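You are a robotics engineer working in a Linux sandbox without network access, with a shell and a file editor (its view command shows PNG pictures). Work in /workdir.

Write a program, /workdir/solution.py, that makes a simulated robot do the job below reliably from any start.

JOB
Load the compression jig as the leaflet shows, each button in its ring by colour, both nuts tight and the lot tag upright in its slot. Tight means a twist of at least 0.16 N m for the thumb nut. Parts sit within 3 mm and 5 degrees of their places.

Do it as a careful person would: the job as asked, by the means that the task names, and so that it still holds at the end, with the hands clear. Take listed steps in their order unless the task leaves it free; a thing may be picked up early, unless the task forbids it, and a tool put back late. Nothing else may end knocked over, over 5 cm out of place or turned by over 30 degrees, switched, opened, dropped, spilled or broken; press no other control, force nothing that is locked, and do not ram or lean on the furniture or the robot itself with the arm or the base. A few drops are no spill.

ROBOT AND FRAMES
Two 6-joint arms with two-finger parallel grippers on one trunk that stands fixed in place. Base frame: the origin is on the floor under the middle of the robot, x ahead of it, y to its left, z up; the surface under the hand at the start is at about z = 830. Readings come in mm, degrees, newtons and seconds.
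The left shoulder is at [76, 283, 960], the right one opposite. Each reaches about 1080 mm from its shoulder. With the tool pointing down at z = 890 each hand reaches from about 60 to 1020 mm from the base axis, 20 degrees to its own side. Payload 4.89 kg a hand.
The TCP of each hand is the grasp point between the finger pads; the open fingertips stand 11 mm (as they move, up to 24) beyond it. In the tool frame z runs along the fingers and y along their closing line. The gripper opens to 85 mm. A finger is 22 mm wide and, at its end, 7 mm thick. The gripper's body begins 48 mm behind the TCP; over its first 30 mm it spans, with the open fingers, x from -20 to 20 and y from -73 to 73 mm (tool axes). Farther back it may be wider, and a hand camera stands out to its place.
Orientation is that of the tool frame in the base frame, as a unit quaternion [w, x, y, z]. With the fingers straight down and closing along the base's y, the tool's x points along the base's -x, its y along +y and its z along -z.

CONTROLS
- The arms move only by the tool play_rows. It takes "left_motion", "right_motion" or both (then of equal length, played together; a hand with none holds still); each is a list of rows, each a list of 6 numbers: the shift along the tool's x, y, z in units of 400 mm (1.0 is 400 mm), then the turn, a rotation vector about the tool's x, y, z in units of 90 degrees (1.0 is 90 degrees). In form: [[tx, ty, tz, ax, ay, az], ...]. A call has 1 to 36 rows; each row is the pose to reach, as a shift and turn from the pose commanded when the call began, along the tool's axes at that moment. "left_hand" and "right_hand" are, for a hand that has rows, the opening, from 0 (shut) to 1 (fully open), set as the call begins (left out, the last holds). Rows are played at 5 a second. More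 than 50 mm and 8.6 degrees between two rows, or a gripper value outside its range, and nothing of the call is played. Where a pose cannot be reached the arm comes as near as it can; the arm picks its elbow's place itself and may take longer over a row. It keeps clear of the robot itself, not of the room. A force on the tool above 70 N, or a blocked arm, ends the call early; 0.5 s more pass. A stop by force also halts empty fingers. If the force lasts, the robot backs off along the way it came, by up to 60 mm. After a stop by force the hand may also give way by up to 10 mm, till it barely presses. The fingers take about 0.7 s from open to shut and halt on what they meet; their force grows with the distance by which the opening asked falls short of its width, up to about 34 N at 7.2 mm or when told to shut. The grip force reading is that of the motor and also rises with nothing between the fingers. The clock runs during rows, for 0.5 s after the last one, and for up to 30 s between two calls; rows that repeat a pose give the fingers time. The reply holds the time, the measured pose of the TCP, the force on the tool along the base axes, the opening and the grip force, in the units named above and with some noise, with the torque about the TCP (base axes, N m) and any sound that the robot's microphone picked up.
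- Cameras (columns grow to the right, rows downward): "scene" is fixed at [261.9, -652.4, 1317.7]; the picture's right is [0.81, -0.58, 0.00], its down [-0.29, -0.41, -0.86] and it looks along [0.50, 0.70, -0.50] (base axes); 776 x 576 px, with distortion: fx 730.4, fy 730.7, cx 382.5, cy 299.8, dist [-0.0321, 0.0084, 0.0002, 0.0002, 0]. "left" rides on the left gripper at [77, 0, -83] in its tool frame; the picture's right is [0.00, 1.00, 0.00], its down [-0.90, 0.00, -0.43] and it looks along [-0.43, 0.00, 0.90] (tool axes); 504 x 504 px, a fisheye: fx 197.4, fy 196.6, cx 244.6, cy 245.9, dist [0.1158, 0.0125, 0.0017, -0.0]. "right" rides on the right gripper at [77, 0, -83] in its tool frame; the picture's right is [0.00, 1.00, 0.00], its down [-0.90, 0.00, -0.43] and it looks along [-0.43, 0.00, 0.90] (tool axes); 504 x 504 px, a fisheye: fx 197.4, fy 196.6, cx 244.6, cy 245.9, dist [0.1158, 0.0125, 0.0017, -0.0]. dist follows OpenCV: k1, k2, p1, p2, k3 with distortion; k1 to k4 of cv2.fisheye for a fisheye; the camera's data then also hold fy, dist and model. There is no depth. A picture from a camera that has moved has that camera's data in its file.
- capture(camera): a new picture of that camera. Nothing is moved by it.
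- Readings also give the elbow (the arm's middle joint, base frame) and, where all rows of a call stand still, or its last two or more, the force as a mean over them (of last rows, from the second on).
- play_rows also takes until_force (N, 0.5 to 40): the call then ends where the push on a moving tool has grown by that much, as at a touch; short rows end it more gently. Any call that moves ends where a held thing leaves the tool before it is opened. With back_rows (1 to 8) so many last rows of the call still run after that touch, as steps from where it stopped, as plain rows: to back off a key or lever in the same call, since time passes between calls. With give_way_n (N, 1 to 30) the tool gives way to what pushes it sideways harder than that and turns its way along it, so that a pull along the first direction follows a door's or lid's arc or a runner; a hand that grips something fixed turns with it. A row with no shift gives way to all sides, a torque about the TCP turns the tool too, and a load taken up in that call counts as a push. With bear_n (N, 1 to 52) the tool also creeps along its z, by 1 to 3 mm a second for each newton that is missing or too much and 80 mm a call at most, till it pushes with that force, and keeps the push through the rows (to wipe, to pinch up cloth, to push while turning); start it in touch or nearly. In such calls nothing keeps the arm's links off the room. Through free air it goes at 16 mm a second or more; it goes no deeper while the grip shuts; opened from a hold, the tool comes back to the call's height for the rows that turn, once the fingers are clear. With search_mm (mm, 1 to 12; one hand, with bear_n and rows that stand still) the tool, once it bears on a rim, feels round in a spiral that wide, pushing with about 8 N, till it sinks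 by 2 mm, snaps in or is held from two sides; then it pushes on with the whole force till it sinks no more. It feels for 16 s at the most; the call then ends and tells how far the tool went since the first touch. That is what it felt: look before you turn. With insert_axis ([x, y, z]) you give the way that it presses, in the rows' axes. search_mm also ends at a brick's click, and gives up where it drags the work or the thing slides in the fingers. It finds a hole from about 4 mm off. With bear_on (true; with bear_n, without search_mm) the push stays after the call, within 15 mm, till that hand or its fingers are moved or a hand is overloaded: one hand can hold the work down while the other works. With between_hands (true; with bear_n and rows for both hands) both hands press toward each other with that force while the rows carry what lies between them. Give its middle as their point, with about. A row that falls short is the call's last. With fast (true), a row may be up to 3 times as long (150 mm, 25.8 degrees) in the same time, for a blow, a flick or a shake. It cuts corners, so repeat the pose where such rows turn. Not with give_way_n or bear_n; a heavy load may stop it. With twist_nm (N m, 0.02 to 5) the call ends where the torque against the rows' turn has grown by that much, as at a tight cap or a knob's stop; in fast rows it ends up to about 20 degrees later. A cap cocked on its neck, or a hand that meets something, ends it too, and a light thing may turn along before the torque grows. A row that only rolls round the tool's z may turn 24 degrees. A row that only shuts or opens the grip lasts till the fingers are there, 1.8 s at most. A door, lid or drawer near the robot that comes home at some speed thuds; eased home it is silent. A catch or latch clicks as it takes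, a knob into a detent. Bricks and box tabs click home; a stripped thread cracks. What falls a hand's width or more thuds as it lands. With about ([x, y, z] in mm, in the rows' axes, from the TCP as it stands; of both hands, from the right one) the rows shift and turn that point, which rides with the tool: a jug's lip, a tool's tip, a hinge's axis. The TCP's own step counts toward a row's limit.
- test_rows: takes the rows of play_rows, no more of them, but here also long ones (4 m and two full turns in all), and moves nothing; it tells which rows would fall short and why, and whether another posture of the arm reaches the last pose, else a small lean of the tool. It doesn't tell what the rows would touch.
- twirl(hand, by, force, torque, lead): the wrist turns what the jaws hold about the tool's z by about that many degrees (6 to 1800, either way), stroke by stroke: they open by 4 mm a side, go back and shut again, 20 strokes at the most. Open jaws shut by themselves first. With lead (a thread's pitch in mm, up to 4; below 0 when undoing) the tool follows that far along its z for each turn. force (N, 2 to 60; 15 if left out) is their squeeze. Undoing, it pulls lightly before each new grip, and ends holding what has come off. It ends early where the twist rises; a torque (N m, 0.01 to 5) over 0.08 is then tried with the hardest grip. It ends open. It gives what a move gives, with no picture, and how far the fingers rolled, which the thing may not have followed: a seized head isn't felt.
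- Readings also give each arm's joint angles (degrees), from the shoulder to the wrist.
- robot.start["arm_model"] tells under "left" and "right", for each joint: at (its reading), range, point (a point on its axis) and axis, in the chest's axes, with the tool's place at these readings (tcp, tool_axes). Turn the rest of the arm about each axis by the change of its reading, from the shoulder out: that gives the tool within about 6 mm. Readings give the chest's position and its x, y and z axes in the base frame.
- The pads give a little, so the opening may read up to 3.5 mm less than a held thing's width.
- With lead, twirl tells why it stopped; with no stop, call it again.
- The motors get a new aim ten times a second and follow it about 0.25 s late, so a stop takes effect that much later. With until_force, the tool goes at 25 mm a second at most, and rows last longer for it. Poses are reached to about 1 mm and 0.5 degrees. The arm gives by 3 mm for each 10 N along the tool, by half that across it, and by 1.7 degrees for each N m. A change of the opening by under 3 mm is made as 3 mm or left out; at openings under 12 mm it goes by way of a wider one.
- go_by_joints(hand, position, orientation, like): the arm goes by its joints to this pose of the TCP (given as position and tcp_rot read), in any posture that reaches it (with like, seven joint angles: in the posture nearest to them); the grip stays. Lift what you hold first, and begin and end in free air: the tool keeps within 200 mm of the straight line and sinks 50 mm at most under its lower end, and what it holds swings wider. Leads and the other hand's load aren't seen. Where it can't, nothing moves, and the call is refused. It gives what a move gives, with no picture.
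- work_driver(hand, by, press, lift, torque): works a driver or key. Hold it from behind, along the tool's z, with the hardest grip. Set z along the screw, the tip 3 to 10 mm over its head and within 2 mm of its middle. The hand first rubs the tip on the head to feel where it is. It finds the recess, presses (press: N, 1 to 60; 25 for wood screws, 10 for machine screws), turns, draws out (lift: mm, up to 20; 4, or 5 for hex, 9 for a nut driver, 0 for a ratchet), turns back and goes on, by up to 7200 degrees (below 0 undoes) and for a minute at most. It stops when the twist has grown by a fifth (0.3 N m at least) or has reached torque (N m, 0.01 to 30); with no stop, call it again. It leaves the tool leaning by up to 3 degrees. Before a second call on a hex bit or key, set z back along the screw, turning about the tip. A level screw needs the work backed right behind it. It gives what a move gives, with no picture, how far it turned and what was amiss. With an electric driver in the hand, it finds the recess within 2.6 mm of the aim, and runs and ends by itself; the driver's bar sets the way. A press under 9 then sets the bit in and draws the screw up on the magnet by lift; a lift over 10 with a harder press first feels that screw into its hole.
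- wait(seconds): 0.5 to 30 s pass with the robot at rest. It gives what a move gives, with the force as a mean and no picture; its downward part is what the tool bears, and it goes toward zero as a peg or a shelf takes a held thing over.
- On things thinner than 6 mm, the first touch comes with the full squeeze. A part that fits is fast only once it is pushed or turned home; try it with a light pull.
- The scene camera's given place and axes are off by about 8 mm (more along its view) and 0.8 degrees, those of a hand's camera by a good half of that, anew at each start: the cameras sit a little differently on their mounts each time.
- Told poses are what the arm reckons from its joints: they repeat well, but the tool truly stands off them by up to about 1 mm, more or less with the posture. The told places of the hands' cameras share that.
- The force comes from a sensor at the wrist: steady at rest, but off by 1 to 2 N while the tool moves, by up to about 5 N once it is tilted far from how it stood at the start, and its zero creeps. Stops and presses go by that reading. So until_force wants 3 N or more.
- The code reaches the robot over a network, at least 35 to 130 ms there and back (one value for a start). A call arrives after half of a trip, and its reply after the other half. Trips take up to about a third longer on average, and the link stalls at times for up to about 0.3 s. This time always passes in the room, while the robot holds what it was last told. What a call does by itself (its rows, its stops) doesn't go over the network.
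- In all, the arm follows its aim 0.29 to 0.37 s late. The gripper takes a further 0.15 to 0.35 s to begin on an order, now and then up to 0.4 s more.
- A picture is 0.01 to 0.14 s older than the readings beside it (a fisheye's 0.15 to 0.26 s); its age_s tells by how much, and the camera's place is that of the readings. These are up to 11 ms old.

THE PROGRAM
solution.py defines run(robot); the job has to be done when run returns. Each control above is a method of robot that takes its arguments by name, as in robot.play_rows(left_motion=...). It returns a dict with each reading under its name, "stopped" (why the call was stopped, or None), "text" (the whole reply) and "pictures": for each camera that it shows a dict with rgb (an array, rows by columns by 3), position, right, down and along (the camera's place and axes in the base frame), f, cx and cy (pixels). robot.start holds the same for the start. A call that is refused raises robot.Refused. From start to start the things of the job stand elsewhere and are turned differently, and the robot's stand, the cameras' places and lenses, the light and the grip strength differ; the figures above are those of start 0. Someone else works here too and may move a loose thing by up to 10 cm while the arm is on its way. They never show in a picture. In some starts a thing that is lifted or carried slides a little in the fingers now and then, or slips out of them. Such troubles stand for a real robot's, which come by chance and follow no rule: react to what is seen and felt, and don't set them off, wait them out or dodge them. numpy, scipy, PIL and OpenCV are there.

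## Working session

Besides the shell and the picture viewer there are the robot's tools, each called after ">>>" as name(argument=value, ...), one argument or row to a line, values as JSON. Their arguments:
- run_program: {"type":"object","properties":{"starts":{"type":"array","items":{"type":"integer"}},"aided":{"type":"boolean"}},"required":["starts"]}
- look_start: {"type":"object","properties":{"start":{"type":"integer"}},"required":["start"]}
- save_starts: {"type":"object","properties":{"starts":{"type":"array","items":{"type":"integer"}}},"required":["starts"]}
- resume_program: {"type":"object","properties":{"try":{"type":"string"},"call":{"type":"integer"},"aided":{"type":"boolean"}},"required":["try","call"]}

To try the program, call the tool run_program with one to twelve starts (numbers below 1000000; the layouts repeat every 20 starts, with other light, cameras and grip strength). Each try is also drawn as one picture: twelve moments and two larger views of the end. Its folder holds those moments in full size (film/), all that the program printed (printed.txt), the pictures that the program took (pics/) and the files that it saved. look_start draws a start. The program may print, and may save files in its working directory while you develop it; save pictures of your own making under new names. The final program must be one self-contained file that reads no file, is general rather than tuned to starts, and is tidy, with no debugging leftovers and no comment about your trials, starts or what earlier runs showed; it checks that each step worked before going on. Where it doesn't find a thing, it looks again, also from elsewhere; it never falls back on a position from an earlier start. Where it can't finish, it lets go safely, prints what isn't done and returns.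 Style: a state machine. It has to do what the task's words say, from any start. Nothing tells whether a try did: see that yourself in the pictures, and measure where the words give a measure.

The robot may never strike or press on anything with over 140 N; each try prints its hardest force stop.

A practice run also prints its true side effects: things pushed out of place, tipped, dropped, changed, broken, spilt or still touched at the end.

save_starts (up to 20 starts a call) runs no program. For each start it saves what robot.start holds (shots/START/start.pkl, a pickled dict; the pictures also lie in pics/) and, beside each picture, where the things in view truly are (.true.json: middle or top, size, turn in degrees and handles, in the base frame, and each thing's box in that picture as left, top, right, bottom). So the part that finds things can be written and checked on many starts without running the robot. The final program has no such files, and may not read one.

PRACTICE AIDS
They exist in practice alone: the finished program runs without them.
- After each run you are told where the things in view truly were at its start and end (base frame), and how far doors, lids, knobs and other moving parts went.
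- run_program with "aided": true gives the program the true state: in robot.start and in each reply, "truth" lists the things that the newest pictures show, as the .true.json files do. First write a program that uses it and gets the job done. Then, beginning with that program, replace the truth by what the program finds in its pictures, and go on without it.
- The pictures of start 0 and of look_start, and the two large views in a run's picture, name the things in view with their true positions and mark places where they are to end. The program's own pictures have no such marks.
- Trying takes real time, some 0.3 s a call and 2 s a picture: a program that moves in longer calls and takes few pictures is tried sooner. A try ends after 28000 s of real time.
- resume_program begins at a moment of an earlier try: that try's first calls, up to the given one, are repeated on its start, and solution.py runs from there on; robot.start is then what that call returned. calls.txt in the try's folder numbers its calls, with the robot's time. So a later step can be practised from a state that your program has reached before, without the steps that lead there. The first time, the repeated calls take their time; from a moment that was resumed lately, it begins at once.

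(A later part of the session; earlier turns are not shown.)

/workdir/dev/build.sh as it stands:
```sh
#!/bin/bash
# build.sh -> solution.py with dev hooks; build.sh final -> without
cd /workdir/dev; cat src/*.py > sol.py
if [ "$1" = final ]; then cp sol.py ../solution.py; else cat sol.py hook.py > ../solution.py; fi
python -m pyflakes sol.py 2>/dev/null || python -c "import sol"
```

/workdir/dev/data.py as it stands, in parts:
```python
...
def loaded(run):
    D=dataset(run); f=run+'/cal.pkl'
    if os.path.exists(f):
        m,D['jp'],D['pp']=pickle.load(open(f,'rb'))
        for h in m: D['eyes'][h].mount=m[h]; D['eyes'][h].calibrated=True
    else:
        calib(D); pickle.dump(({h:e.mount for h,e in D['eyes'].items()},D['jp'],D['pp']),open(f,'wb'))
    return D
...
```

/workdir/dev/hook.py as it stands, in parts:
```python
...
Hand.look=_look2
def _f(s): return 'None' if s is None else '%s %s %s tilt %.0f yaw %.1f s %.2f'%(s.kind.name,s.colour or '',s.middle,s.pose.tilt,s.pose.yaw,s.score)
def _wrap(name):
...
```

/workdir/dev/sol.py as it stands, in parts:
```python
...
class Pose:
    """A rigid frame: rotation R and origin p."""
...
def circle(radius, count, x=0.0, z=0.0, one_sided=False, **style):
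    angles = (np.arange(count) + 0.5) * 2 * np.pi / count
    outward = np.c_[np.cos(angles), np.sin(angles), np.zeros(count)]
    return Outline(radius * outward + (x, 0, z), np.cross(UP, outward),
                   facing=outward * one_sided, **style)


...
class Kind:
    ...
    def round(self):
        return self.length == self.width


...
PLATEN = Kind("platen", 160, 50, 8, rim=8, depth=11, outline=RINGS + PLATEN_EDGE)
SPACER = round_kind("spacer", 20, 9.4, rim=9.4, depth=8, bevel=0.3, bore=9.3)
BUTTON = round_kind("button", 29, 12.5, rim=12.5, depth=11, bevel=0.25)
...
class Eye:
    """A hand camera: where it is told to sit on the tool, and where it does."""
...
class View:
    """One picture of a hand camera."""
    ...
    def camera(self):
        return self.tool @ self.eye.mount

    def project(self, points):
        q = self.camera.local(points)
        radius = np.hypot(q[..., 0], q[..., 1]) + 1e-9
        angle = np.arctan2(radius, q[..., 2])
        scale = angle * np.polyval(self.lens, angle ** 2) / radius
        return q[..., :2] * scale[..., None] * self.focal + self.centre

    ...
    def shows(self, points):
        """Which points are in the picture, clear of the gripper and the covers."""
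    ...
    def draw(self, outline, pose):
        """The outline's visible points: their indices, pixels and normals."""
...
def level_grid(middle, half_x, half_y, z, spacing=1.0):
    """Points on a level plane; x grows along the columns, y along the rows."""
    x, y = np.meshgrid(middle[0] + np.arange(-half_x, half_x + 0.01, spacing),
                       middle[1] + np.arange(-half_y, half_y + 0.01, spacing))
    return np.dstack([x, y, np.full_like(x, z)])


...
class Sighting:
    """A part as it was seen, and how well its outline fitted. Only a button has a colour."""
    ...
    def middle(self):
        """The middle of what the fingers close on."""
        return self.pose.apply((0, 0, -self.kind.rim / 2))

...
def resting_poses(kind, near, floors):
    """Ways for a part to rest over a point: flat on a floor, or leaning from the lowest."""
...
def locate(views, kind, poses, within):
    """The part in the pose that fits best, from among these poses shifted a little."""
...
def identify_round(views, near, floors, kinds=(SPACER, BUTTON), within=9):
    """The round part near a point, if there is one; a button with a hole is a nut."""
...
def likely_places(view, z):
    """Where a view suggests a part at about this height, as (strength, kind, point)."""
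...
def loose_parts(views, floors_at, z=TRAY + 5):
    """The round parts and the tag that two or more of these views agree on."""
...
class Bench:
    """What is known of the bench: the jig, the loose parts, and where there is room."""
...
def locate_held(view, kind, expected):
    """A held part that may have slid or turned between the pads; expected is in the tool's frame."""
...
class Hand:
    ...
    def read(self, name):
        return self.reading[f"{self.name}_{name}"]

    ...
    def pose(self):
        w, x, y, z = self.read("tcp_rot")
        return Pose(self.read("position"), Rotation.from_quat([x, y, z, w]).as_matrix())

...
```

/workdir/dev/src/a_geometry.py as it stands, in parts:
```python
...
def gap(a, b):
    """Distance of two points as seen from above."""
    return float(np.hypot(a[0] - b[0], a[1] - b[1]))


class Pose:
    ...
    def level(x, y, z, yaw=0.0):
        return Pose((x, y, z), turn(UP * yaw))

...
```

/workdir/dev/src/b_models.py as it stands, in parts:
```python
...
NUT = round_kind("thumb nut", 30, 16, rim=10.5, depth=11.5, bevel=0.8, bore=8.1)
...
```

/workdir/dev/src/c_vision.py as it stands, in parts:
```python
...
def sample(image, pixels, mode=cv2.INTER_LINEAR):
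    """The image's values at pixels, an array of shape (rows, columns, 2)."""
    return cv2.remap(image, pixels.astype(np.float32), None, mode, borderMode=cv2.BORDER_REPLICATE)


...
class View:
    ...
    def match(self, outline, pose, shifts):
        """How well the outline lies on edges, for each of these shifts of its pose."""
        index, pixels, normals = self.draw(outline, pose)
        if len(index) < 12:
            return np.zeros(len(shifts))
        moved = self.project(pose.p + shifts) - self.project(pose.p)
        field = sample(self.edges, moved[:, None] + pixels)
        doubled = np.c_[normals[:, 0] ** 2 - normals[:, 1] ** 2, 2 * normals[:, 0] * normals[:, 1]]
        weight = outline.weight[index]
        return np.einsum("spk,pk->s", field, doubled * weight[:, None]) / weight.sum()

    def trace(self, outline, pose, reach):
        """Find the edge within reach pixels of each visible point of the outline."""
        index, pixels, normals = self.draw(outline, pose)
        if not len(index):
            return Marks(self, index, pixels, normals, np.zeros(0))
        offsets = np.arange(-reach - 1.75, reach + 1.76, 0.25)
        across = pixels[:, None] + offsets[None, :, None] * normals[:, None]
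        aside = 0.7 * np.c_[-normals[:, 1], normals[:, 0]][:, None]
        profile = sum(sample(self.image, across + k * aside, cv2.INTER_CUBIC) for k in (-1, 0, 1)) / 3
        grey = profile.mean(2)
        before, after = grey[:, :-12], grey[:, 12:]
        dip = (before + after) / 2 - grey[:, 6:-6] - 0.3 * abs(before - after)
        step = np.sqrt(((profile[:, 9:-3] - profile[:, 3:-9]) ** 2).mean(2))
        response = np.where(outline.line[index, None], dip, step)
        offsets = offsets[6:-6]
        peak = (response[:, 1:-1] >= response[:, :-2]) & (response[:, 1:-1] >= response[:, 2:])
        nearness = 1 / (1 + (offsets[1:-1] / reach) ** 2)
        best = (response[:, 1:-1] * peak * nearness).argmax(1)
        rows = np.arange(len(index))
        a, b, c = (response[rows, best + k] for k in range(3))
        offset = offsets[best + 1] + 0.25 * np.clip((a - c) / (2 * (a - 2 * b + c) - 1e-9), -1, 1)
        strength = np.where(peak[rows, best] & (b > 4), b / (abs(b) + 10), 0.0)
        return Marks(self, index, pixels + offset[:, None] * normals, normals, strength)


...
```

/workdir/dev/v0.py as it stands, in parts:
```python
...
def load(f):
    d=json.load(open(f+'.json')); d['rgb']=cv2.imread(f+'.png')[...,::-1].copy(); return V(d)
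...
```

```bash
cd /workdir && cat dev/data.py; cat runs/016_start13/pics/$(ls runs/016_start13/pics | grep json | sed -n 5p); python - <<'E'
import json
d=json.load(open('shots/13/pics/000_scene.true.json'))
print(json.dumps(d)[:1800])
E
```

```text
import pickle, glob, time, sys
from sol import *
np.set_printoptions(precision=2,suppress=True,linewidth=200)
def qR(q): return Rotation.from_quat([q[1],q[2],q[3],q[0]]).as_matrix()
def dataset(run):
    D=pickle.load(open(run+'/log.pkl','rb')); s=D['start']
    eyes={h:Eye(Pose(s[h+'_position'],qR(s[h+'_tcp_rot'])),s['pictures'][h]) for h in('left','right')}
    for e in D['log']: e['view']=View(eyes[e['hand']],e['pic'],e['read'][e['hand']+'_position'],e['read'][e['hand']+'_grip_width'])
    D['eyes']=eyes
    D['views']=lambda tag,h=None:[e['view'] for e in D['log'] if e['tag']==tag and h in(None,e['hand'])]
    D['jig']=[t for t in D['T'] if t['name']=='compression jig'][0]
    D['platens']=sorted([t for t in D['T'] if t['name']=='platen'],key=lambda t:t['centre'][0])
    return D
def calib(D):
    j,p=D['jig'],D['platens'][0]
    D['jp']=calibrate(D['views']('jig'),JIG,Pose.level(*j['centre'][:2],848,j['yaw']))
    D['pp']=calibrate(D['views']('platen'),PLATEN,Pose.level(*p['centre'][:2],854,p['yaw']))
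RUNS=sorted(glob.glob('/workdir/runs/00[56]_*'))

import os
def loaded(run):
    D=dataset(run); f=run+'/cal.pkl'
    if os.path.exists(f):
        m,D['jp'],D['pp']=pickle.load(open(f,'rb'))
        for h in m: D['eyes'][h].mount=m[h]; D['eyes'][h].calibrated=True
    else:
        calib(D); pickle.dump(({h:e.mount for h,e in D['eyes'].items()},D['jp'],D['pp']),open(f,'wb'))
    return D
def show(im,name='a.png'): cv2.imwrite('/workdir/dev/'+name,np.clip(im,0,255).astype(np.uint8)[...,::-1])
{"position": [500.2, 387.5, 1123.9], "right": [1.0, -0.0069, -0.0004], "down": [-0.006, -0.9012, 0.4334], "along": [-0.0034, -0.4334, -0.9012], "f": 197.4, "cx": 244.6, "cy": 245.9, "fy": 196.6, "dist": [0.1158, 0.0125, 0.0017, -0.0], "model": "fisheye", "age_s": 0.2}{"time_s": 0.0, "things": [{"name": "compression jig", "centre": [662.0, -82.0, 865.0], "size": [180.0, 110.0, 71.0], "yaw": -163.0, "tilt": 0, "foot_top_z": [830.0, 901.0], "box": [303, 294, 428, 381]}, {"name": "steel spacer", "centre": [506.0, 271.0, 843.0], "size": [20.0, 20.0, 9.0], "yaw": 66.0, "tilt": 0, "foot_top_z": [838.0, 847.0], "box": [150, 307, 164, 316]}, {"name": "steel spacer", "centre": [511.0, -5.0, 835.0], "size": [20.0, 20.0, 9.0], "yaw": -116.0, "tilt": 0, "foot_top_z": [830.0, 839.0], "box": [247, 358, 261, 369]}, {"name": "test button", "centre": [619.0, 144.0, 844.0], "size": [29.0, 29.0, 12.0], "yaw": 120.0, "tilt": 0, "foot_top_z": [838.0, 850.0], "box": [248, 307, 265, 319]}, {"name": "test button", "centre": [525.0, 163.0, 844.0], "size": [29.0, 29.0, 12.0], "yaw": -19.0, "tilt": 0, "foot_top_z": [838.0, 850.0], "box": [191, 317, 210, 331]}, {"name": "test button", "centre": [602.0, 291.0, 844.0], "size": [29.0, 29.0, 12.0], "yaw": -103.0, "tilt": 0, "foot_top_z": [838.0, 850.0], "box": [192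, 289, 210, 301]}, {"name": "platen", "centre": [604.0, -280.0, 850.0], "size": [160.0, 50.0, 8.0], "yaw": -90.0, "tilt": 0, "foot_top_z": [846.0, 854.0], "box": [385, 367, 510, 428]}, {"name": "steel spacer", "centre": [736.0, 102.0, 835.0], "size": [20.0, 20.0, 9.0], "yaw": 15.0, "tilt": 0, "foot_top_z": [830.0, 839.0], "box": [322, 303, 334, 312]}, {"name": "steel spacer", "centre": [545.0, 341.0, 843.0], "size": [20.0, 20.0, 9.0], "yaw": 134.0, "tilt": 0, "foot_top_z": [838.0, 847.0], "box": [152, 292, 164, 301]}, {"name": "test button", "centre": [514.0, -80.0, 836.0], "size": [29.0, 29.0, 12.0], "yaw": -108.0, "tilt": 0, "foot_top_z": [830.0, 842.0], "box": [277, 370, 299, 387]}, {"name": "test button", "centre": [686.0, 36.0, 836.0], "size": [29.0,
```

```bash
cd /workdir && ls runs/016_start13/pics | grep png | sed -n '1,8p;118,128p'; cat > dev/rl.py <<'E'
"""offline loader for runs made with hook.py"""
import pickle, glob, os, json, time, sys
from sol import *
np.set_printoptions(precision=2,suppress=True,linewidth=200)
def show(im,name='a.png'): cv2.imwrite('/workdir/dev/'+name,np.clip(im,0,255).astype(np.uint8)[...,::-1])
def rundir(r):
    return r if os.path.isdir(r) else sorted(glob.glob('/workdir/runs/%s*'%r))[-1]
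class Run:
    def __init__(s,r):
        s.dir=rundir(r); s.D=pickle.load(open(s.dir+'/log.pkl','rb')); s.log=s.D['log']
        s.files=sorted([f for f in glob.glob(s.dir+'/pics/*.png') if not os.path.basename(f).startswith('000_')],key=lambda f:int(os.path.basename(f).split('_')[0]))
        s.eyes={}
        for h,(t,m) in s.D['eyes'].items():
            e=Eye.__new__(Eye); e.told_mount=Pose(*t); e.mount=Pose(*m); e.calibrated=True; s.eyes[h]=e
        s.jig=s.D['jig'] and Pose(*s.D['jig'])
        s.start=int(s.dir.split('start')[-1])
    def view(s,i):
        e=s.log[i]; pic=dict(e['pic']); pic['rgb']=cv2.imread(s.files[i])[...,::-1]
        v=View(s.eyes[e['hand']],pic,e['p'],e['opening']); v.n=i; return v
    def truth0(s):
        return json.load(open('/workdir/shots/%d/pics/000_scene.true.json'%(s.start%20)))['things']
def overlay(v,items,centre=None,half=60,scale=4):
    """items: (outline,pose,colour)"""
    c=v.project(np.array(centre)) if centre is not None else np.array([252,252])
    x0,y0=int(c[0]-half),int(c[1]-half)
    M=np.array([[scale,0,-x0*scale+scale/2-.5],[0,scale,-y0*scale+scale/2-.5]],float)
    im=cv2.warpAffine(v.image,M,(int(2*half*scale),int(2*half*scale)),flags=cv2.INTER_CUBIC).clip(0,255).astype(np.uint8).copy()
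    for o,p,col in items:
        _,px,_=v.draw(o,p)
        for q in px: cv2.circle(im,tuple(np.round(M@np.r_[q,1]).astype(int).tolist()),1,col,-1)
    cv2.putText(im,str(getattr(v,'n','')),(3,14),0,0.5,(255,0,255),1)
    return im
def tile(ims,cols=4):
    ims=list(ims); ims+= [np.zeros_like(ims[0])]*(-len(ims)%cols)
    return np.vstack([np.hstack(ims[i:i+cols]) for i in range(0,len(ims),cols)])
def F(s): return 'None' if s is None else '%s %s %s tilt %.0f yaw %.1f s %.2f'%(s.kind.name,s.colour or '',s.middle.round(1),s.pose.tilt,s.pose.yaw,s.score)
E
cd dev && ./build.sh && cat > u1.py <<'E'
from rl import *
r=Run('016'); print(len(r.log),len(r.files))
held=[i for i,e in enumerate(r.log) if e['held'] is not None]
seen=set(); ims=[]
for i in held:
    e=r.log[i]; k=(e['step'],e['state'])
    if k in seen: continue
    seen.add(k); print(i,k,e['kind'],e['held'][0])
    v=r.view(i); kind={'spacer':SPACER,'button':BUTTON,'platen':PLATEN}[e['kind']]
    s=locate_held(v,kind,Pose(*e['held'])); print('   ',F(s))
    if kind is not PLATEN: ims.append(overlay(v,[(kind.outline,s.pose,(255,0,0))],s.pose.p,40,3.5))
show(tile(ims,5))
E
python u1.py
```

```text
000_left.png
000_right.png
000_scene.png
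004_left.png
006_left.png
009_left.png
011_left.png
014_left.png
1333_left.png
1335_left.png
1338_left.png
133_right.png
1343_left.png
1353_left.png
1355_left.png
1358_left.png
135_right.png
1363_left.png
1372_left.png
2008 2008
52 (0, 'pick') spacer [ 0.16  0.   17.37]
    spacer  [737.  101.2 858. ] tilt 5 yaw -60.1 s 0.55
53 (0, 'carry') spacer [-0.28  0.15 17.38]
    spacer  [726.4 -62.5 918.2] tilt 1 yaw 16.8 s 0.83
59 (1, 'pick') spacer [ 0.3   0.   15.57]
    spacer  [510.   -5.  859.1] tilt 3 yaw 49.9 s 0.67
60 (1, 'carry') spacer [ 0.22  0.18 15.63]
    spacer  [ 599.6 -100.4  918.6] tilt 4 yaw 17.0 s 0.69
119 (2, 'pick') button [-3.22  0.   11.75]
    button  [618.  145.6 870.1] tilt 28 yaw -60.3 s 0.49
1648 (2, 'carry') button [ 0.41  0.19 13.  ]
    button  [695.2 -70.6 918.8] tilt 0 yaw 16.4 s 0.57
1654 (3, 'pick') button [ 0.01  0.   12.96]
    button  [525.5 163.  868.7] tilt 39 yaw -80.1 s 0.39
1703 (3, 'carry') button [-1.27 -0.36 12.84]
    button  [658.9 -82.5 920.5] tilt 6 yaw 16.3 s 0.51
1709 (4, 'pick') button [-0.39  0.   12.17]
    button  [600.2 290.5 868.6] tilt 31 yaw 49.9 s 0.45
1934 (4, 'carry') button [ 0.48  0.06 12.64]
    button  [626.2 -92.  917.5] tilt 2 yaw 16.5 s 0.63
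1940 (5, 'pick') platen [0.04 0.   9.26]
    platen  [ 604.1 -279.8  874.9] tilt 0 yaw 90.0 s 0.53
1941 (5, 'carry') platen [-0.01  0.23  9.12]
    platen  [662.  -81.1 917.1] tilt 0 yaw -163.0 s 0.59
1959 (6, 'pick') spacer [-0.46  0.   15.72]
    spacer  [539.1 251.6 867.5] tilt 0 yaw 0.3 s 0.82
1960 (6, 'carry') spacer [-0.65 -0.   15.74]
    spacer  [725.4 -62.1 919.2] tilt 1 yaw 16.7 s 0.76
1996 (7, 'pick') spacer [ 2.85  0.   17.64]
    spacer  [507.7 271.1 865.3] tilt 7 yaw -19.9 s 0.41
2001 (7, 'carry') spacer [-0.44 -0.12 16.11]
    spacer  [600.3 -99.8 917.2] tilt 4 yaw 16.8 s 0.54
2007 (8, 'pick') button [ 0.39  0.   12.21]
    button  [513.5 -78.7 861. ] tilt 40 yaw 50.1 s 0.51
```

View /workdir/dev/a.png

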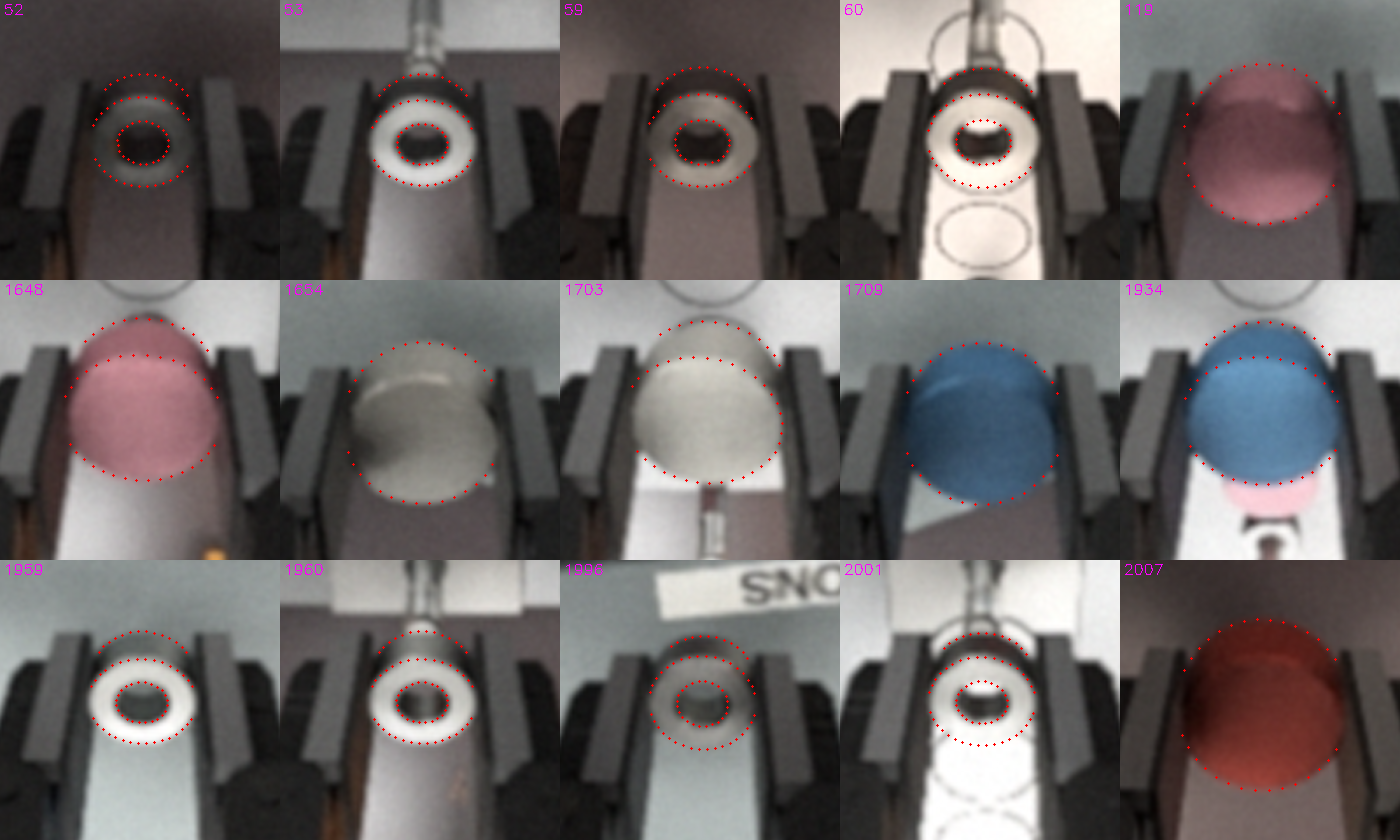

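```bash
cd /workdir && awk '/^== (CARRY|FIT|CHECK)/{p=1} /^== (NEXT|FIND|PICK|SET|RECOV|SEARCH)/{p=0} p' dev/trace016.txt | cut -c1-170 | grep -v "^  held" | head -90; tail -22 dev/trace016.txt | cut -c1-150; tail -12 runs/016_start13/printed.txt
```

```text
== CARRY [spacer at -66 mm, 0 mm over the base] view 53 cpu 54
   125 play_ l [736.7 101.8 940. ] w 19.1 F [ 0.1 -0.3 -0.2]   
   126 play_ l [725.8 -62.8 940.3] w 19.1 F [0.5 0.  0. ]   
    locate_held -> spacer  [726.4 -62.5 918.2] tilt 1 yaw 16.8 s 0.83
== FIT [spacer at -66 mm, 0 mm over the base] view 54 cpu 54
   128 play_ l [724.2 -62.8 940.4] w 19.1 F [ 0.7 -0.3 -0.1]   
   129 play_ l [724.5 -62.8 930.5] w 19.1 F [ 0.3 -0.5  0.1] {'until_force': 4.0}  
   130 play_ l [724.8 -62.8 873.4] w 19.1 F [-1.3  0.2  7.9] {'bear_n': 8}  
   131 play_ l [724.9 -62.8 873.4] w 19.1 F [-0.1 -0.2  4.5]   
   132 play_ l [724.9 -62.8 873.4] w 31.7 F [ 0.9 -1.1  0.5]   
   133 play_ l [724.2 -62.6 896.4] w 31.7 F [ 0.8 -0.6 -0.2]   
   134 play_ l [724.3 -62.5 966.4] w 31.7 F [ 0.1 -1.1 -0.8]   
== CHECK [spacer at -66 mm, 0 mm over the base] view 54 cpu 54
   135 play_ l [725.5 -62.6 965.5] w 84.8 F [ 0.2 -1.1  0.5]   
   137 play_ l [725.3 -63.  966.9] w 84.8 F [ 0.4 -1.9 -0.1]   
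    locate -> spacer  [724.5 -62.2 852.7] tilt 0 yaw -163.2 s 0.23
== CARRY [spacer at +66 mm, 0 mm over the base] view 60 cpu 55
   152 play_ r [510.2  -5.1 937.9] w 19.1 F [0.3 0.5 0.1]   
   153 play_ r [ 598.9 -101.   938.8] w 19.1 F [-0.1  0.9  0.1]   
    locate_held -> spacer  [ 599.6 -100.4  918.6] tilt 4 yaw 17.0 s 0.69
== FIT [spacer at +66 mm, 0 mm over the base] view 61 cpu 55
   155 play_ r [ 598.8 -100.9  938.9] w 19.1 F [-0.1  1.   0.2]   
   156 play_ r [ 597.5 -100.5  929.1] w 19.1 F [0.9 1.  0.3] {'until_force': 4.0}  
   157 play_ r [ 598.3 -100.7  873.2] w 19.1 F [0.5 1.  0.5] {'bear_n': 8}  
   158 play_ r [ 598.3 -100.9  875.2] w 19.1 F [0.5 0.8 0.1]   
   159 play_ r [ 598.3 -100.9  875.2] w 31.7 F [0.  0.9 0.6]   
   160 play_ r [ 598.  -100.8  900. ] w 31.7 F [0.  0.3 0.5]   
   161 play_ r [ 598.2 -100.8  966.6] w 31.7 F [0.6 1.2 0.4]   
== CHECK [spacer at +66 mm, 0 mm over the base] view 61 cpu 55
   162 play_ r [ 598.3 -100.9  965.5] w 84.8 F [0.8 0.3 0.5]   
   164 play_ r [ 598.4 -100.7  965.8] w 84.8 F [0.3 0.7 0.8]   
    locate -> spacer  [ 598.4 -101.2  852.6] tilt 0 yaw -163.2 s 0.28
== CARRY [pink button at -36 mm, 0 mm over the base] view 1648 cpu 571
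   7549 play_ l [842.9 271.1 938.6] w 28.1 F [ 0.  -0.1 -0.9]   
   7550 play_ l [695.3 -70.5 938.3] w 28.1 F [-0.3  0.  -0.1]   
    locate_held -> button  [695.2 -70.6 918.8] tilt 0 yaw 16.4 s 0.57
== FIT [pink button at -36 mm, 0 mm over the base] view 1649 cpu 571
   7552 play_ l [695.9 -71.3 938.5] w 28.1 F [ 0.3 -0.4 -0.1]   
   7553 play_ l [696.9 -70.4 876.8] w 28.1 F [-0.2 -0.9 -0.4] {'until_force': 4.0}  
   7554 play_ l [696.9 -70.8 873.2] w 28.1 F [-0.6 -0.9  1.5] {'until_force': 4.0}  TOUCH
   7555 play_ l [696.9 -70.8 873.3] w 40.3 F [-0.7 -1.2  0.5]   
   7556 play_ l [696.6 -70.7 898.4] w 40.3 F [ 0.3  0.  -1.1]   
   7557 play_ l [696.8 -70.6 965.6] w 40.3 F [ 0.6 -0.5 -1. ]   
== CHECK [pink button at -36 mm, 0 mm over the base] view 1649 cpu 571
   7558 play_ l [695.9 -71.3 965.7] w 85.1 F [-0.1 -0.1 -0.6]   
   7560 play_ l [696.7 -71.4 966.2] w 85.1 F [ 0.  -0.2 -0.3]   
    locate -> button  [696.5 -70.8 854.2] tilt 0 yaw -163.2 s 0.67
== CARRY [white button at +0 mm, 0 mm over the base] view 1703 cpu 582
   7802 play_ l [663.5 434.9 938.4] w 28.1 F [-0.7 -0.3 -0.7]   
   7803 play_ l [658.5 -82.1 939.7] w 28.1 F [ 0.  -0.2  0. ]   
    locate_held -> button  [658.9 -82.5 920.5] tilt 6 yaw 16.3 s 0.51
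== FIT [white button at +0 mm, 0 mm over the base] view 1704 cpu 582
   7805 play_ l [661.4 -80.4 939.5] w 28.1 F [-0.4 -0.6  0.4]   
   7806 play_ l [661.5 -80.5 876.6] w 28.1 F [ 0.1 -1.1  1.2] {'until_force': 4.0}  
   7807 play_ l [661.2 -80.8 872.9] w 28.1 F [-0.1 -0.7  1.1] {'until_force': 4.0}  TOUCH
   7808 play_ l [661.3 -80.8 872.9] w 40.3 F [-0.4 -0.7  0.4]   
   7809 play_ l [661.2 -80.6 898.1] w 40.3 F [-0.2 -0.8 -1. ]   
   7810 play_ l [661.1 -80.6 965.6] w 40.3 F [ 0.  -0.3  0.3]   
== CHECK [white button at +0 mm, 0 mm over the base] view 1704 cpu 582
   7811 play_ l [661.7 -81.3 965.9] w 84.8 F [-0.3 -0.9  0.2]   
   7813 play_ l [662.  -81.7 966.1] w 84.8 F [ 0.4 -0.9  0.3]   
    locate -> button  [661.  -80.8 854. ] tilt 0 yaw -163.2 s 0.75
== CARRY [blue button at +36 mm, 0 mm over the base] view 1934 cpu 638
   8891 play_ l [662.3 433.8 938.2] w 28.1 F [ 1.9  0.9 -0.6]   
   8892 play_ l [626.8 -92.1 936.5] w 28.1 F [ 1.4  0.7 -0.1]   
    locate_held -> button  [626.2 -92.  917.5] tilt 2 yaw 16.5 s 0.63
== FIT [blue button at +36 mm, 0 mm over the base] view 1935 cpu 638
   8894 play_ l [628.  -92.2 936.2] w 28.1 F [ 1.5  0.6 -0.4]   
   8895 play_ l [627.8 -91.6 876. ] w 28.1 F [1.3 0.5 0.2] {'until_force': 4.0}  
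   8896 play_ l [627.9 -91.7 872.7] w 28.1 F [1.3 0.3 0.3] {'until_force': 4.0}  TOUCH
   8897 play_ l [627.9 -91.7 872.7] w 40.3 F [ 1.2  0.7 -0.4]   
   8898 play_ l [627.4 -91.6 897.3] w 40.3 F [1.3 0.6 0.2]   
   8899 play_ l [627.6 -91.6 966.3] w 40.3 F [ 1.3  0.5 -0.4]   
== CHECK [blue button at +36 mm, 0 mm over the base] view 1935 cpu 638
   8900 play_ l [627.3 -92.  966.2] w 85.1 F [ 1.1  1.  -0.3]   
   8902 play_ l [627.4 -91.9 966.2] w 85.1 F [ 1.2  0.3 -0.6]   
    locate -> button  [627.5 -91.5 854.1] tilt 0 yaw -163.2 s 0.65
== CARRY [platen at +0 mm, 12 mm over the base] view 1941 cpu 638
   8917 play_ r [ 603.3 -279.7  930.1] w 50.2 F [ 3.2  3.  -6.5]   
   8918 play_ r [662.2 -81.3 930.2] w 50.2 F [ 3.   2.7 -5.7]   
    locate_held -> platen  [662.  -81.1 917.1] tilt 0 yaw -163.0 s 0.59
== FIT [platen at +0 mm, 12 mm over the base] view 1942 cpu 638
   8920 play_ r [661.7 -82.  930.3] w 50.2 F [ 3.   2.9 -5.7]   
   8921 play_ r [662.5 -81.8 921.2] w 50.2 F [ 3.1  3.1 -5.8] {'until_force': 4.0}  
   8922 play_ r [662.6 -81.9 877.5] w 50.2 F [1.4 2.6 2.9] {'bear_n': 8}  
   8923 play_ r [662.6 -81.8 877.5] w 50.2 F [2.9 3.2 2. ]   
   8924 play_ r [662.5 -81.8 877.6] w 61.7 F [ 3.1  3.2 -0.6]   
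   8925 play_ r [662.3 -81.9 900.3] w 61.7 F [ 2.6  2.9 -1.3]   
   8926 play_ r [662.2 -81.8 965.9] w 61.7 F [ 2.5  2.7 -1.3]   
== CHECK [platen at +0 mm, 12 mm over the base] view 1942 cpu 638
   9108 play_ r [513.4 -79.2 938.8] w 27.7 F [ 2.1  3.  -0.6]   
== SET_ASIDE [red button at -36 mm, 20 mm over the base] view 2008 cpu 648
!! SETBACK there is no room to lay the part down
== RECOVER [red button at -36 mm, 20 mm over the base] view 2008 cpu 648
== SET_ASIDE [red button at -36 mm, 20 mm over the base] view 2008 cpu 648
!! SETBACK there is no room to lay the part down
== RECOVER [red button at -36 mm, 20 mm over the base] view 2008 cpu 649
== SET_ASIDE [red button at -36 mm, 20 mm over the base] view 2008 cpu 649
!! SETBACK there is no room to lay the part down
== RECOVER [red button at -36 mm, 20 mm over the base] view 2008 cpu 649
== SET_ASIDE [red button at -36 mm, 20 mm over the base] view 2008 cpu 649
!! SETBACK there is no room to lay the part down
== RECOVER [red button at -36 mm, 20 mm over the base] view 2008 cpu 649
== SET_ASIDE [red button at -36 mm, 20 mm over the base] view 2008 cpu 649
!! SETBACK there is no room to lay the part down
== RECOVER [red button at -36 mm, 20 mm over the base] view 2008 cpu 650
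== SET_ASIDE [red button at -36 mm, 20 mm over the base] view 2008 cpu 650
!! SETBACK there is no room to lay the part down
== FINISH [red button at -36 mm, 20 mm over the base] view 2008 cpu 650
   9109 play_ r [513.6 -79.4 966.6] w 27.7 F [ 1.9  3.3 -0.7]   
   9110 play_ r [ 430.8 -399.7 1079.4] w 27.7 F [ 1.8  3.3 -0.8]   
END cpu 650
red button at -36 mm, 20 mm over the base: there is no room to lay the part down
red button at -36 mm, 20 mm over the base: there is no room to lay the part down
red button at -36 mm, 20 mm over the base: there is no room to lay the part down
red button at -36 mm, 20 mm over the base: there is no room to lay the part down
red button at -36 mm, 20 mm over the base: there is no room to lay the part down
Not done: red button at -36 mm, 20 mm over the base
Not done: yellow button at +0 mm, 20 mm over the base
Not done: green button at +36 mm, 20 mm over the base
Not done: platen at +0 mm, 33 mm over the base
Not done: thumb nut at -66 mm, 41 mm over the base
Not done: thumb nut at +66 mm, 41 mm over the base
Not done: lot tag at -62 mm, 0 mm over the base
```

```bash
cd /workdir
# keep only the useful pictures of run 016
cd dev && python - <<'E'
from rl import *
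r=Run('016')
keep=set(range(0,135))|set(range(1640,1720))|set(range(1925,2008))
tiny=np.zeros((2,2,3),np.uint8)
for i,f in enumerate(r.files):
    if i not in keep: cv2.imwrite(f,tiny)
from collections import Counter
print([(i,e['state'],e['step']) for i,e in enumerate(r.log) if i==0 or (e['state'],e['step'])!=(r.log[i-1]['state'],r.log[i-1]['step'])][:30])
E
du -sh ../runs/016_start13; python - <<'E'
import json,glob
from collections import Counter
for n in range(20):
    T={}
    for f in glob.glob('/workdir/shots/%d/pics/*.true.json'%n):
        for t in json.load(open(f))['things']: T[(t['name'],tuple(t['centre']))]=t
    T=list(T.values())
    parts=[t for t in T if t['name'] in('steel spacer','test button','thumb nut','lot tag','platen','compression jig')]
    other=[(t['name'],t['centre'][:2]) for t in T if t not in parts]
    xs=[t['centre'][0] for t in parts]; ys=[t['centre'][1] for t in parts]
    print(n,len(parts),min(xs),max(xs),min(ys),max(ys),'tilted',[(t['name'].split()[-1][:3],t['tilt']) for t in parts if t['tilt']>2],other if n<2 else len(other))
E
```

```text
[(0, 'survey', -1), (26, 'find', 0), (44, 'pick', 0), (45, 'find', 0), (51, 'pick', 0), (53, 'carry', 0), (54, 'check', 0), (56, 'find', 1), (58, 'pick', 1), (60, 'carry', 1), (61, 'check', 1), (63, 'search', 2), (116, 'find', 2), (118, 'pick', 2), (120, 'find', 2), (122, 'pick', 2), (124, 'find', 2), (126, 'pick', 2), (128, 'find', 2), (130, 'pick', 2), (132, 'find', 2), (134, 'pick', 2), (136, 'find', 2), (138, 'pick', 2), (140, 'find', 2), (142, 'pick', 2), (144, 'find', 2), (146, 'pick', 2), (148, 'find', 2), (150, 'pick', 2)]
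122M	../runs/016_start13
0 16 541.0 878.0 -308.0 507.0 tilted [('but', 29)] []
1 16 456.0 810.0 -428.0 409.0 tilted [('but', 18), ('but', 33), ('but', 21)] []
2 16 592.0 937.0 -303.0 574.0 tilted [] 0
3 16 556.0 887.0 -293.0 435.0 tilted [] 0
4 16 377.0 772.0 -395.0 432.0 tilted [('but', 24), ('but', 33), ('but', 21)] 0
5 16 376.0 713.0 -405.0 434.0 tilted [] 0
6 16 603.0 899.0 -343.0 430.0 tilted [('but', 20), ('but', 36), ('nut', 44)] 0
7 16 654.0 940.0 -404.0 449.0 tilted [('spa', 43)] 0
8 16 475.0 868.0 -306.0 520.0 tilted [] 0
9 16 475.0 818.0 -343.0 537.0 tilted [] 0
10 16 591.0 892.0 -326.0 483.0 tilted [('but', 25), ('but', 29), ('but', 25)] 0
11 16 385.0 707.0 -425.0 487.0 tilted [] 0
12 16 503.0 817.0 -447.0 422.0 tilted [('spa', 31), ('spa', 36), ('but', 27)] 0
13 16 506.0 736.0 -492.0 341.0 tilted [] 0
14 16 548.0 925.0 -364.0 391.0 tilted [] 0
15 16 407.0 779.0 -447.0 301.0 tilted [('nut', 46)] 0
16 16 543.0 818.0 -359.0 527.0 tilted [('spa', 40), ('but', 26)] 0
17 16 484.0 837.0 -431.0 458.0 tilted [('but', 25), ('nut', 44)] 0
18 16 480.0 772.0 -451.0 392.0 tilted [('but', 21)] 0
19 16 501.0 814.0 -330.0 515.0 tilted [('but', 29), ('but', 27)] 0
```

```bash
cd /workdir/dev && grep -n "'A'\|'B'\|survey" collect1.py | cut -c1-220; python - <<'E'
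import re
p='src/c_vision.py'; s=open(p).read()
old=s[s.index('        """How well the outline lies on edges, for each'):s.index('    def trace(')]
new='''        """How well the outline lies on edges, for each of these shifts of its pose.

        All directions of edge count alike, so that a straight line is no match for a thin oval.
        """
        index, pixels, normals = self.draw(outline, pose)
        if len(index) < 12:
            return np.zeros(len(shifts))
        moved = self.project(pose.p + shifts) - self.project(pose.p)
        field = sample(self.edges, moved[:, None] + pixels)
        doubled = np.c_[normals[:, 0] ** 2 - normals[:, 1] ** 2, 2 * normals[:, 0] * normals[:, 1]]
        weight = outline.weight[index]
        weight = weight / ((normals @ normals.T) ** 8 @ weight + 0.05 * weight.sum())
        return np.einsum("spk,pk->s", field, doubled * weight[:, None]) / weight.sum()

'''
s=s.replace(old,new); open(p,'w').write(s)
E
./build.sh; cat > u2.py <<'E'
# survey precision / recall
from rl import *
import data
KN={'steel spacer':'spacer','test button':'button','thumb nut':'thumb nut','lot tag':'lot tag','platen':'platen'}
def evaluate(name,views,jig,T):
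    b=Bench(); b.jig=jig; t0=time.process_time()
    b.stock=[Sighting(PLATEN,Pose.level(*t['centre'][:2],854,t['yaw']),1) for t in T if t['name']=='platen']
    found=loose_parts(views,b.floors_at)
    used=set(); out=[]; sc=[]
    for t in T:
        if t['name'] in('platen','compression jig'): continue
        m=[f for f in found if gap(f.middle,t['centre'])<8]
        if not m: out.append('MISS %s %s t%d'%(t['name'],t['centre'],t['tilt'])); continue
        used.add(m[0]); sc.append(m[0].score)
        if m[0].kind.name!=KN[t['name']] or abs(m[0].pose.tilt-t['tilt'])>12: out.append('WRONG %s t%d as %s'%(t['name'],t['tilt'],F(m[0])))
    out+=['FP '+F(f) for f in found if f not in used]
    print(name,'cpu %.0f'%(time.process_time()-t0),'low',np.sort(sc)[:3],''.join(sorted(f.colour[0] for f in found if f.colour and f in used))); 
    for o in out: print('    ',o)
if __name__=='__main__':
    r=Run('016'); V=[r.view(i) for i in range(26)]
    evaluate('016',[v for v in V if v.tool.p[2]>1030],r.jig,r.truth0())
    for run in data.RUNS:
        D=data.loaded(run); evaluate(run[-12:],D['views']('survey'),D['jp'],D['T'])
E
python u2.py
```

```text
49:        L.go(p, down(0), hold=2); cap('left', 'survey')
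60:        a.go(pa, down(0), hold=2, hand=0.55); cap(h, ('A', i))
62:        a.go([c[0], c[1], 920 if near else 885], down(0), hold=2); cap(h, ('B', i))
68:        R.go(p, down(0), hold=2); cap('right', 'survey')
016 cpu 47 low [0.63 0.69 0.72] bgrwwy
     FP spacer  [965.5 257.3 840.5] tilt 45 yaw 0.0 s 0.86
     FP spacer  [ 325.3 -451.5  840.9] tilt 57 yaw -0.1 s 0.80
     FP spacer  [952.8 233.2 840.5] tilt 47 yaw -8.1 s 0.70
     FP spacer  [325.  351.6 840.6] tilt 57 yaw -0.2 s 0.69
/005_start12 cpu 17 low [0.6  0.6  0.72] bgrwwy
     MISS steel spacer [694.0, 358.0, 839.0] t31
     MISS steel spacer [636.0, 124.0, 839.0] t36
     WRONG test button t27 as button red [587.5 160.2 836.2] tilt 0 yaw 0.0 s 0.74
/005_start15 cpu 19 low [0.69 0.77 0.78] bgprwy
     MISS lot tag [720.0, -420.0, 859.0] t0
     MISS thumb nut [648.0, -447.0, 842.0] t46
     FP thumb nut  [ 640.8 -220.4  866.6] tilt 50 yaw 5.4 s 0.50
s/006_start1 cpu 17 low [0.62 0.71 0.73] bgprwy
/006_start10 cpu 17 low [0.66 0.69 0.72] brw
     MISS steel spacer [873.0, 48.0, 835.0] t0
     MISS test button [864.0, 350.0, 844.0] t0
     MISS test button [892.0, 275.0, 842.0] t25
     MISS test button [858.0, 483.0, 836.0] t0
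     MISS thumb nut [873.0, -326.0, 838.0] t0
/006_start14 cpu 18 low [0.7  0.73 0.76] brw
     MISS steel spacer [871.0, 18.0, 835.0] t0
     MISS test button [913.0, 242.0, 836.0] t0
     MISS steel spacer [864.0, -50.0, 835.0] t0
     MISS test button [860.0, 202.0, 844.0] t0
     MISS test button [925.0, 346.0, 836.0] t0
     MISS lot tag [860.0, -362.0, 859.0] t0
     FP spacer  [824.1  67.4 856.4] tilt 60 yaw 9.0 s 0.60
/006_start16 cpu 18 low [0.71 0.72 0.77] bprwy
     MISS steel spacer [658.0, 224.0, 839.0] t40
     MISS steel spacer [818.0, 527.0, 835.0] t0
     MISS test button [776.0, 418.0, 844.0] t0
/006_start17 cpu 22 low [0.58 0.69 0.74] bgrwwy
     MISS steel spacer [737.0, 458.0, 835.0] t0
     MISS thumb nut [484.0, -223.0, 842.0] t44
s/006_start2 cpu 16 low [0.51 0.62 0.75] brw
     MISS test button [937.0, 433.0, 836.0] t0
     MISS test button [867.0, 352.0, 844.0] t0
     MISS test button [857.0, 574.0, 836.0] t0
     MISS lot tag [854.0, -197.0, 859.0] t0
/006_start20 cpu 19 low [0.64 0.7  0.77] brwy
     MISS steel spacer [878.0, 507.0, 835.0] t0
     MISS test button [792.0, 414.0, 844.0] t0
     MISS test button [760.0, 471.0, 844.0] t0
s/006_start4 cpu 25 low [0.66 0.69 0.74] bgprwy
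     WRONG test button t33 as button red [676.2 127.4 836.4] tilt 0 yaw 0.0 s 0.66
s/006_start6 cpu 15 low [0.54 0.59 0.72] brwwy
     MISS steel spacer [870.0, 131.0, 835.0] t0
     MISS steel spacer [899.0, 210.0, 835.0] t0
     WRONG steel spacer t0 as spacer  [604.2  60.6 837.1] tilt 24 yaw 0.7 s 0.54
     MISS test button [802.0, 430.0, 843.0] t36
     MISS lot tag [861.0, -245.0, 859.0] t0
     MISS thumb nut [701.0, -272.0, 842.0] t44
     FP spacer  [824.   27.  858.4] tilt 59 yaw -0.2 s 0.56
s/006_start7 cpu 15 low [0.71 0.75 0.79] brw
     MISS steel spacer [779.0, 449.0, 835.0] t0
     MISS steel spacer [891.0, 126.0, 835.0] t0
     MISS test button [854.0, 290.0, 844.0] t0
     MISS steel spacer [690.0, 295.0, 840.0] t43
     MISS test button [845.0, 203.0, 844.0] t0
     MISS test button [940.0, 335.0, 836.0] t0
     MISS lot tag [877.0, -290.0, 859.0] t0
```

```bash
cd /workdir/dev && cat > u3.py <<'E'
from rl import *
import data
def near(views,p,n=2):
    s=[v for v in views if v.shows(level_grid(p,14,14,p[2],14)).all()]; s.sort(key=lambda v:gap(v.camera.p,p)); return s[:n]
ims=[]
r=Run('016'); V=[r.view(i) for i in range(26)]; V=[v for v in V if v.tool.p[2]>1030]
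for p in [(965.5,257.3,840.5),(325.3,-451.5,840.9)]:
    vs=near(V,np.array(p),3); s=identify_round(vs,np.array(p),[830,838],(SPACER,))
    for v in vs[:2]: ims.append(overlay(v,[(SPACER.outline,s.pose,(255,0,0))] if s else [],p,25,3.5))
for run,p in [('005_start12',(694,358,839)),('005_start12',(636,124,839)),('005_start15',(648,-447,842)),('006_start16',(658,224,839)),('006_start17',(484,-223,842)),('006_start6',(701,-272,842)),('006_start7',(690,295,840)),('006_start6',(604,60,835)),('005_start12',(587,160,840)),('006_start4',(676,127,840))]:
    D=data.loaded('/workdir/runs/'+run); p=np.array(p,float); vs=near(D['views']('survey'),p,3)
    best=[max([(round(float(a),2),k.name[:3]) for a,k,q in likely_places(v,843) if gap(q,p)<10],default=None) for v in vs]
    s=max((locate(vs,k,resting_poses(k,p,[830,838]),9) for k in(SPACER,BUTTON,NUT)),key=lambda s:s.score)
    print(run,p,len(vs),best,F(s))
    for v in vs[:2]: ims.append(overlay(v,[(s.kind.outline,s.pose,(255,0,0))],p,25,3.5))
show(tile(ims,8))
E
python u3.py
```

```text
005_start12 [694. 358. 839.] 3 [(0.46, 'spa'), (0.31, 'spa'), (0.43, 'spa')] spacer  [694.8 358.1 834.6] tilt 0 yaw -0.0 s 0.35
005_start12 [636. 124. 839.] 3 [(0.57, 'spa'), (0.5, 'spa'), (0.67, 'spa')] spacer  [634.9 124.1 837.3] tilt 34 yaw -0.8 s 0.44
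005_start15 [ 648. -447.  842.] 3 [(0.57, 'but'), (0.4, 'but'), None] button  [ 649.1 -447.6  840. ] tilt 17 yaw 1.0 s 0.51
006_start16 [658. 224. 839.] 3 [(0.63, 'spa'), (0.27, 'spa'), None] spacer  [657.9 223.2 834.4] tilt 0 yaw -0.0 s 0.36
006_start17 [ 484. -223.  842.] 3 [(0.69, 'but'), (0.41, 'but'), (0.48, 'but')] button  [ 484.2 -223.1  841.1] tilt 24 yaw -2.4 s 0.54
006_start6 [ 701. -272.  842.] 3 [(0.49, 'but'), (0.58, 'but'), None] button  [ 701.5 -269.2  841.4] tilt 20 yaw -0.1 s 0.33
006_start7 [690. 295. 840.] 3 [(0.25, 'spa'), (0.37, 'spa'), None] spacer  [695.9 295.8 834.7] tilt 0 yaw 0.0 s 0.18
006_start6 [604.  60. 835.] 3 [(0.78, 'spa'), (0.86, 'spa'), (0.81, 'spa')] spacer  [603.7  60.8 837.9] tilt 27 yaw 3.4 s 0.57
005_start12 [587. 160. 840.] 3 [(0.75, 'but'), (0.72, 'but'), (0.42, 'but')] button  [588.5 159.6 840.7] tilt 24 yaw -2.1 s 0.70
006_start4 [676. 127. 840.] 3 [(0.73, 'but'), (0.59, 'but'), (0.51, 'but')] button  [676.1 127.2 841.5] tilt 30 yaw -1.6 s 0.70
```

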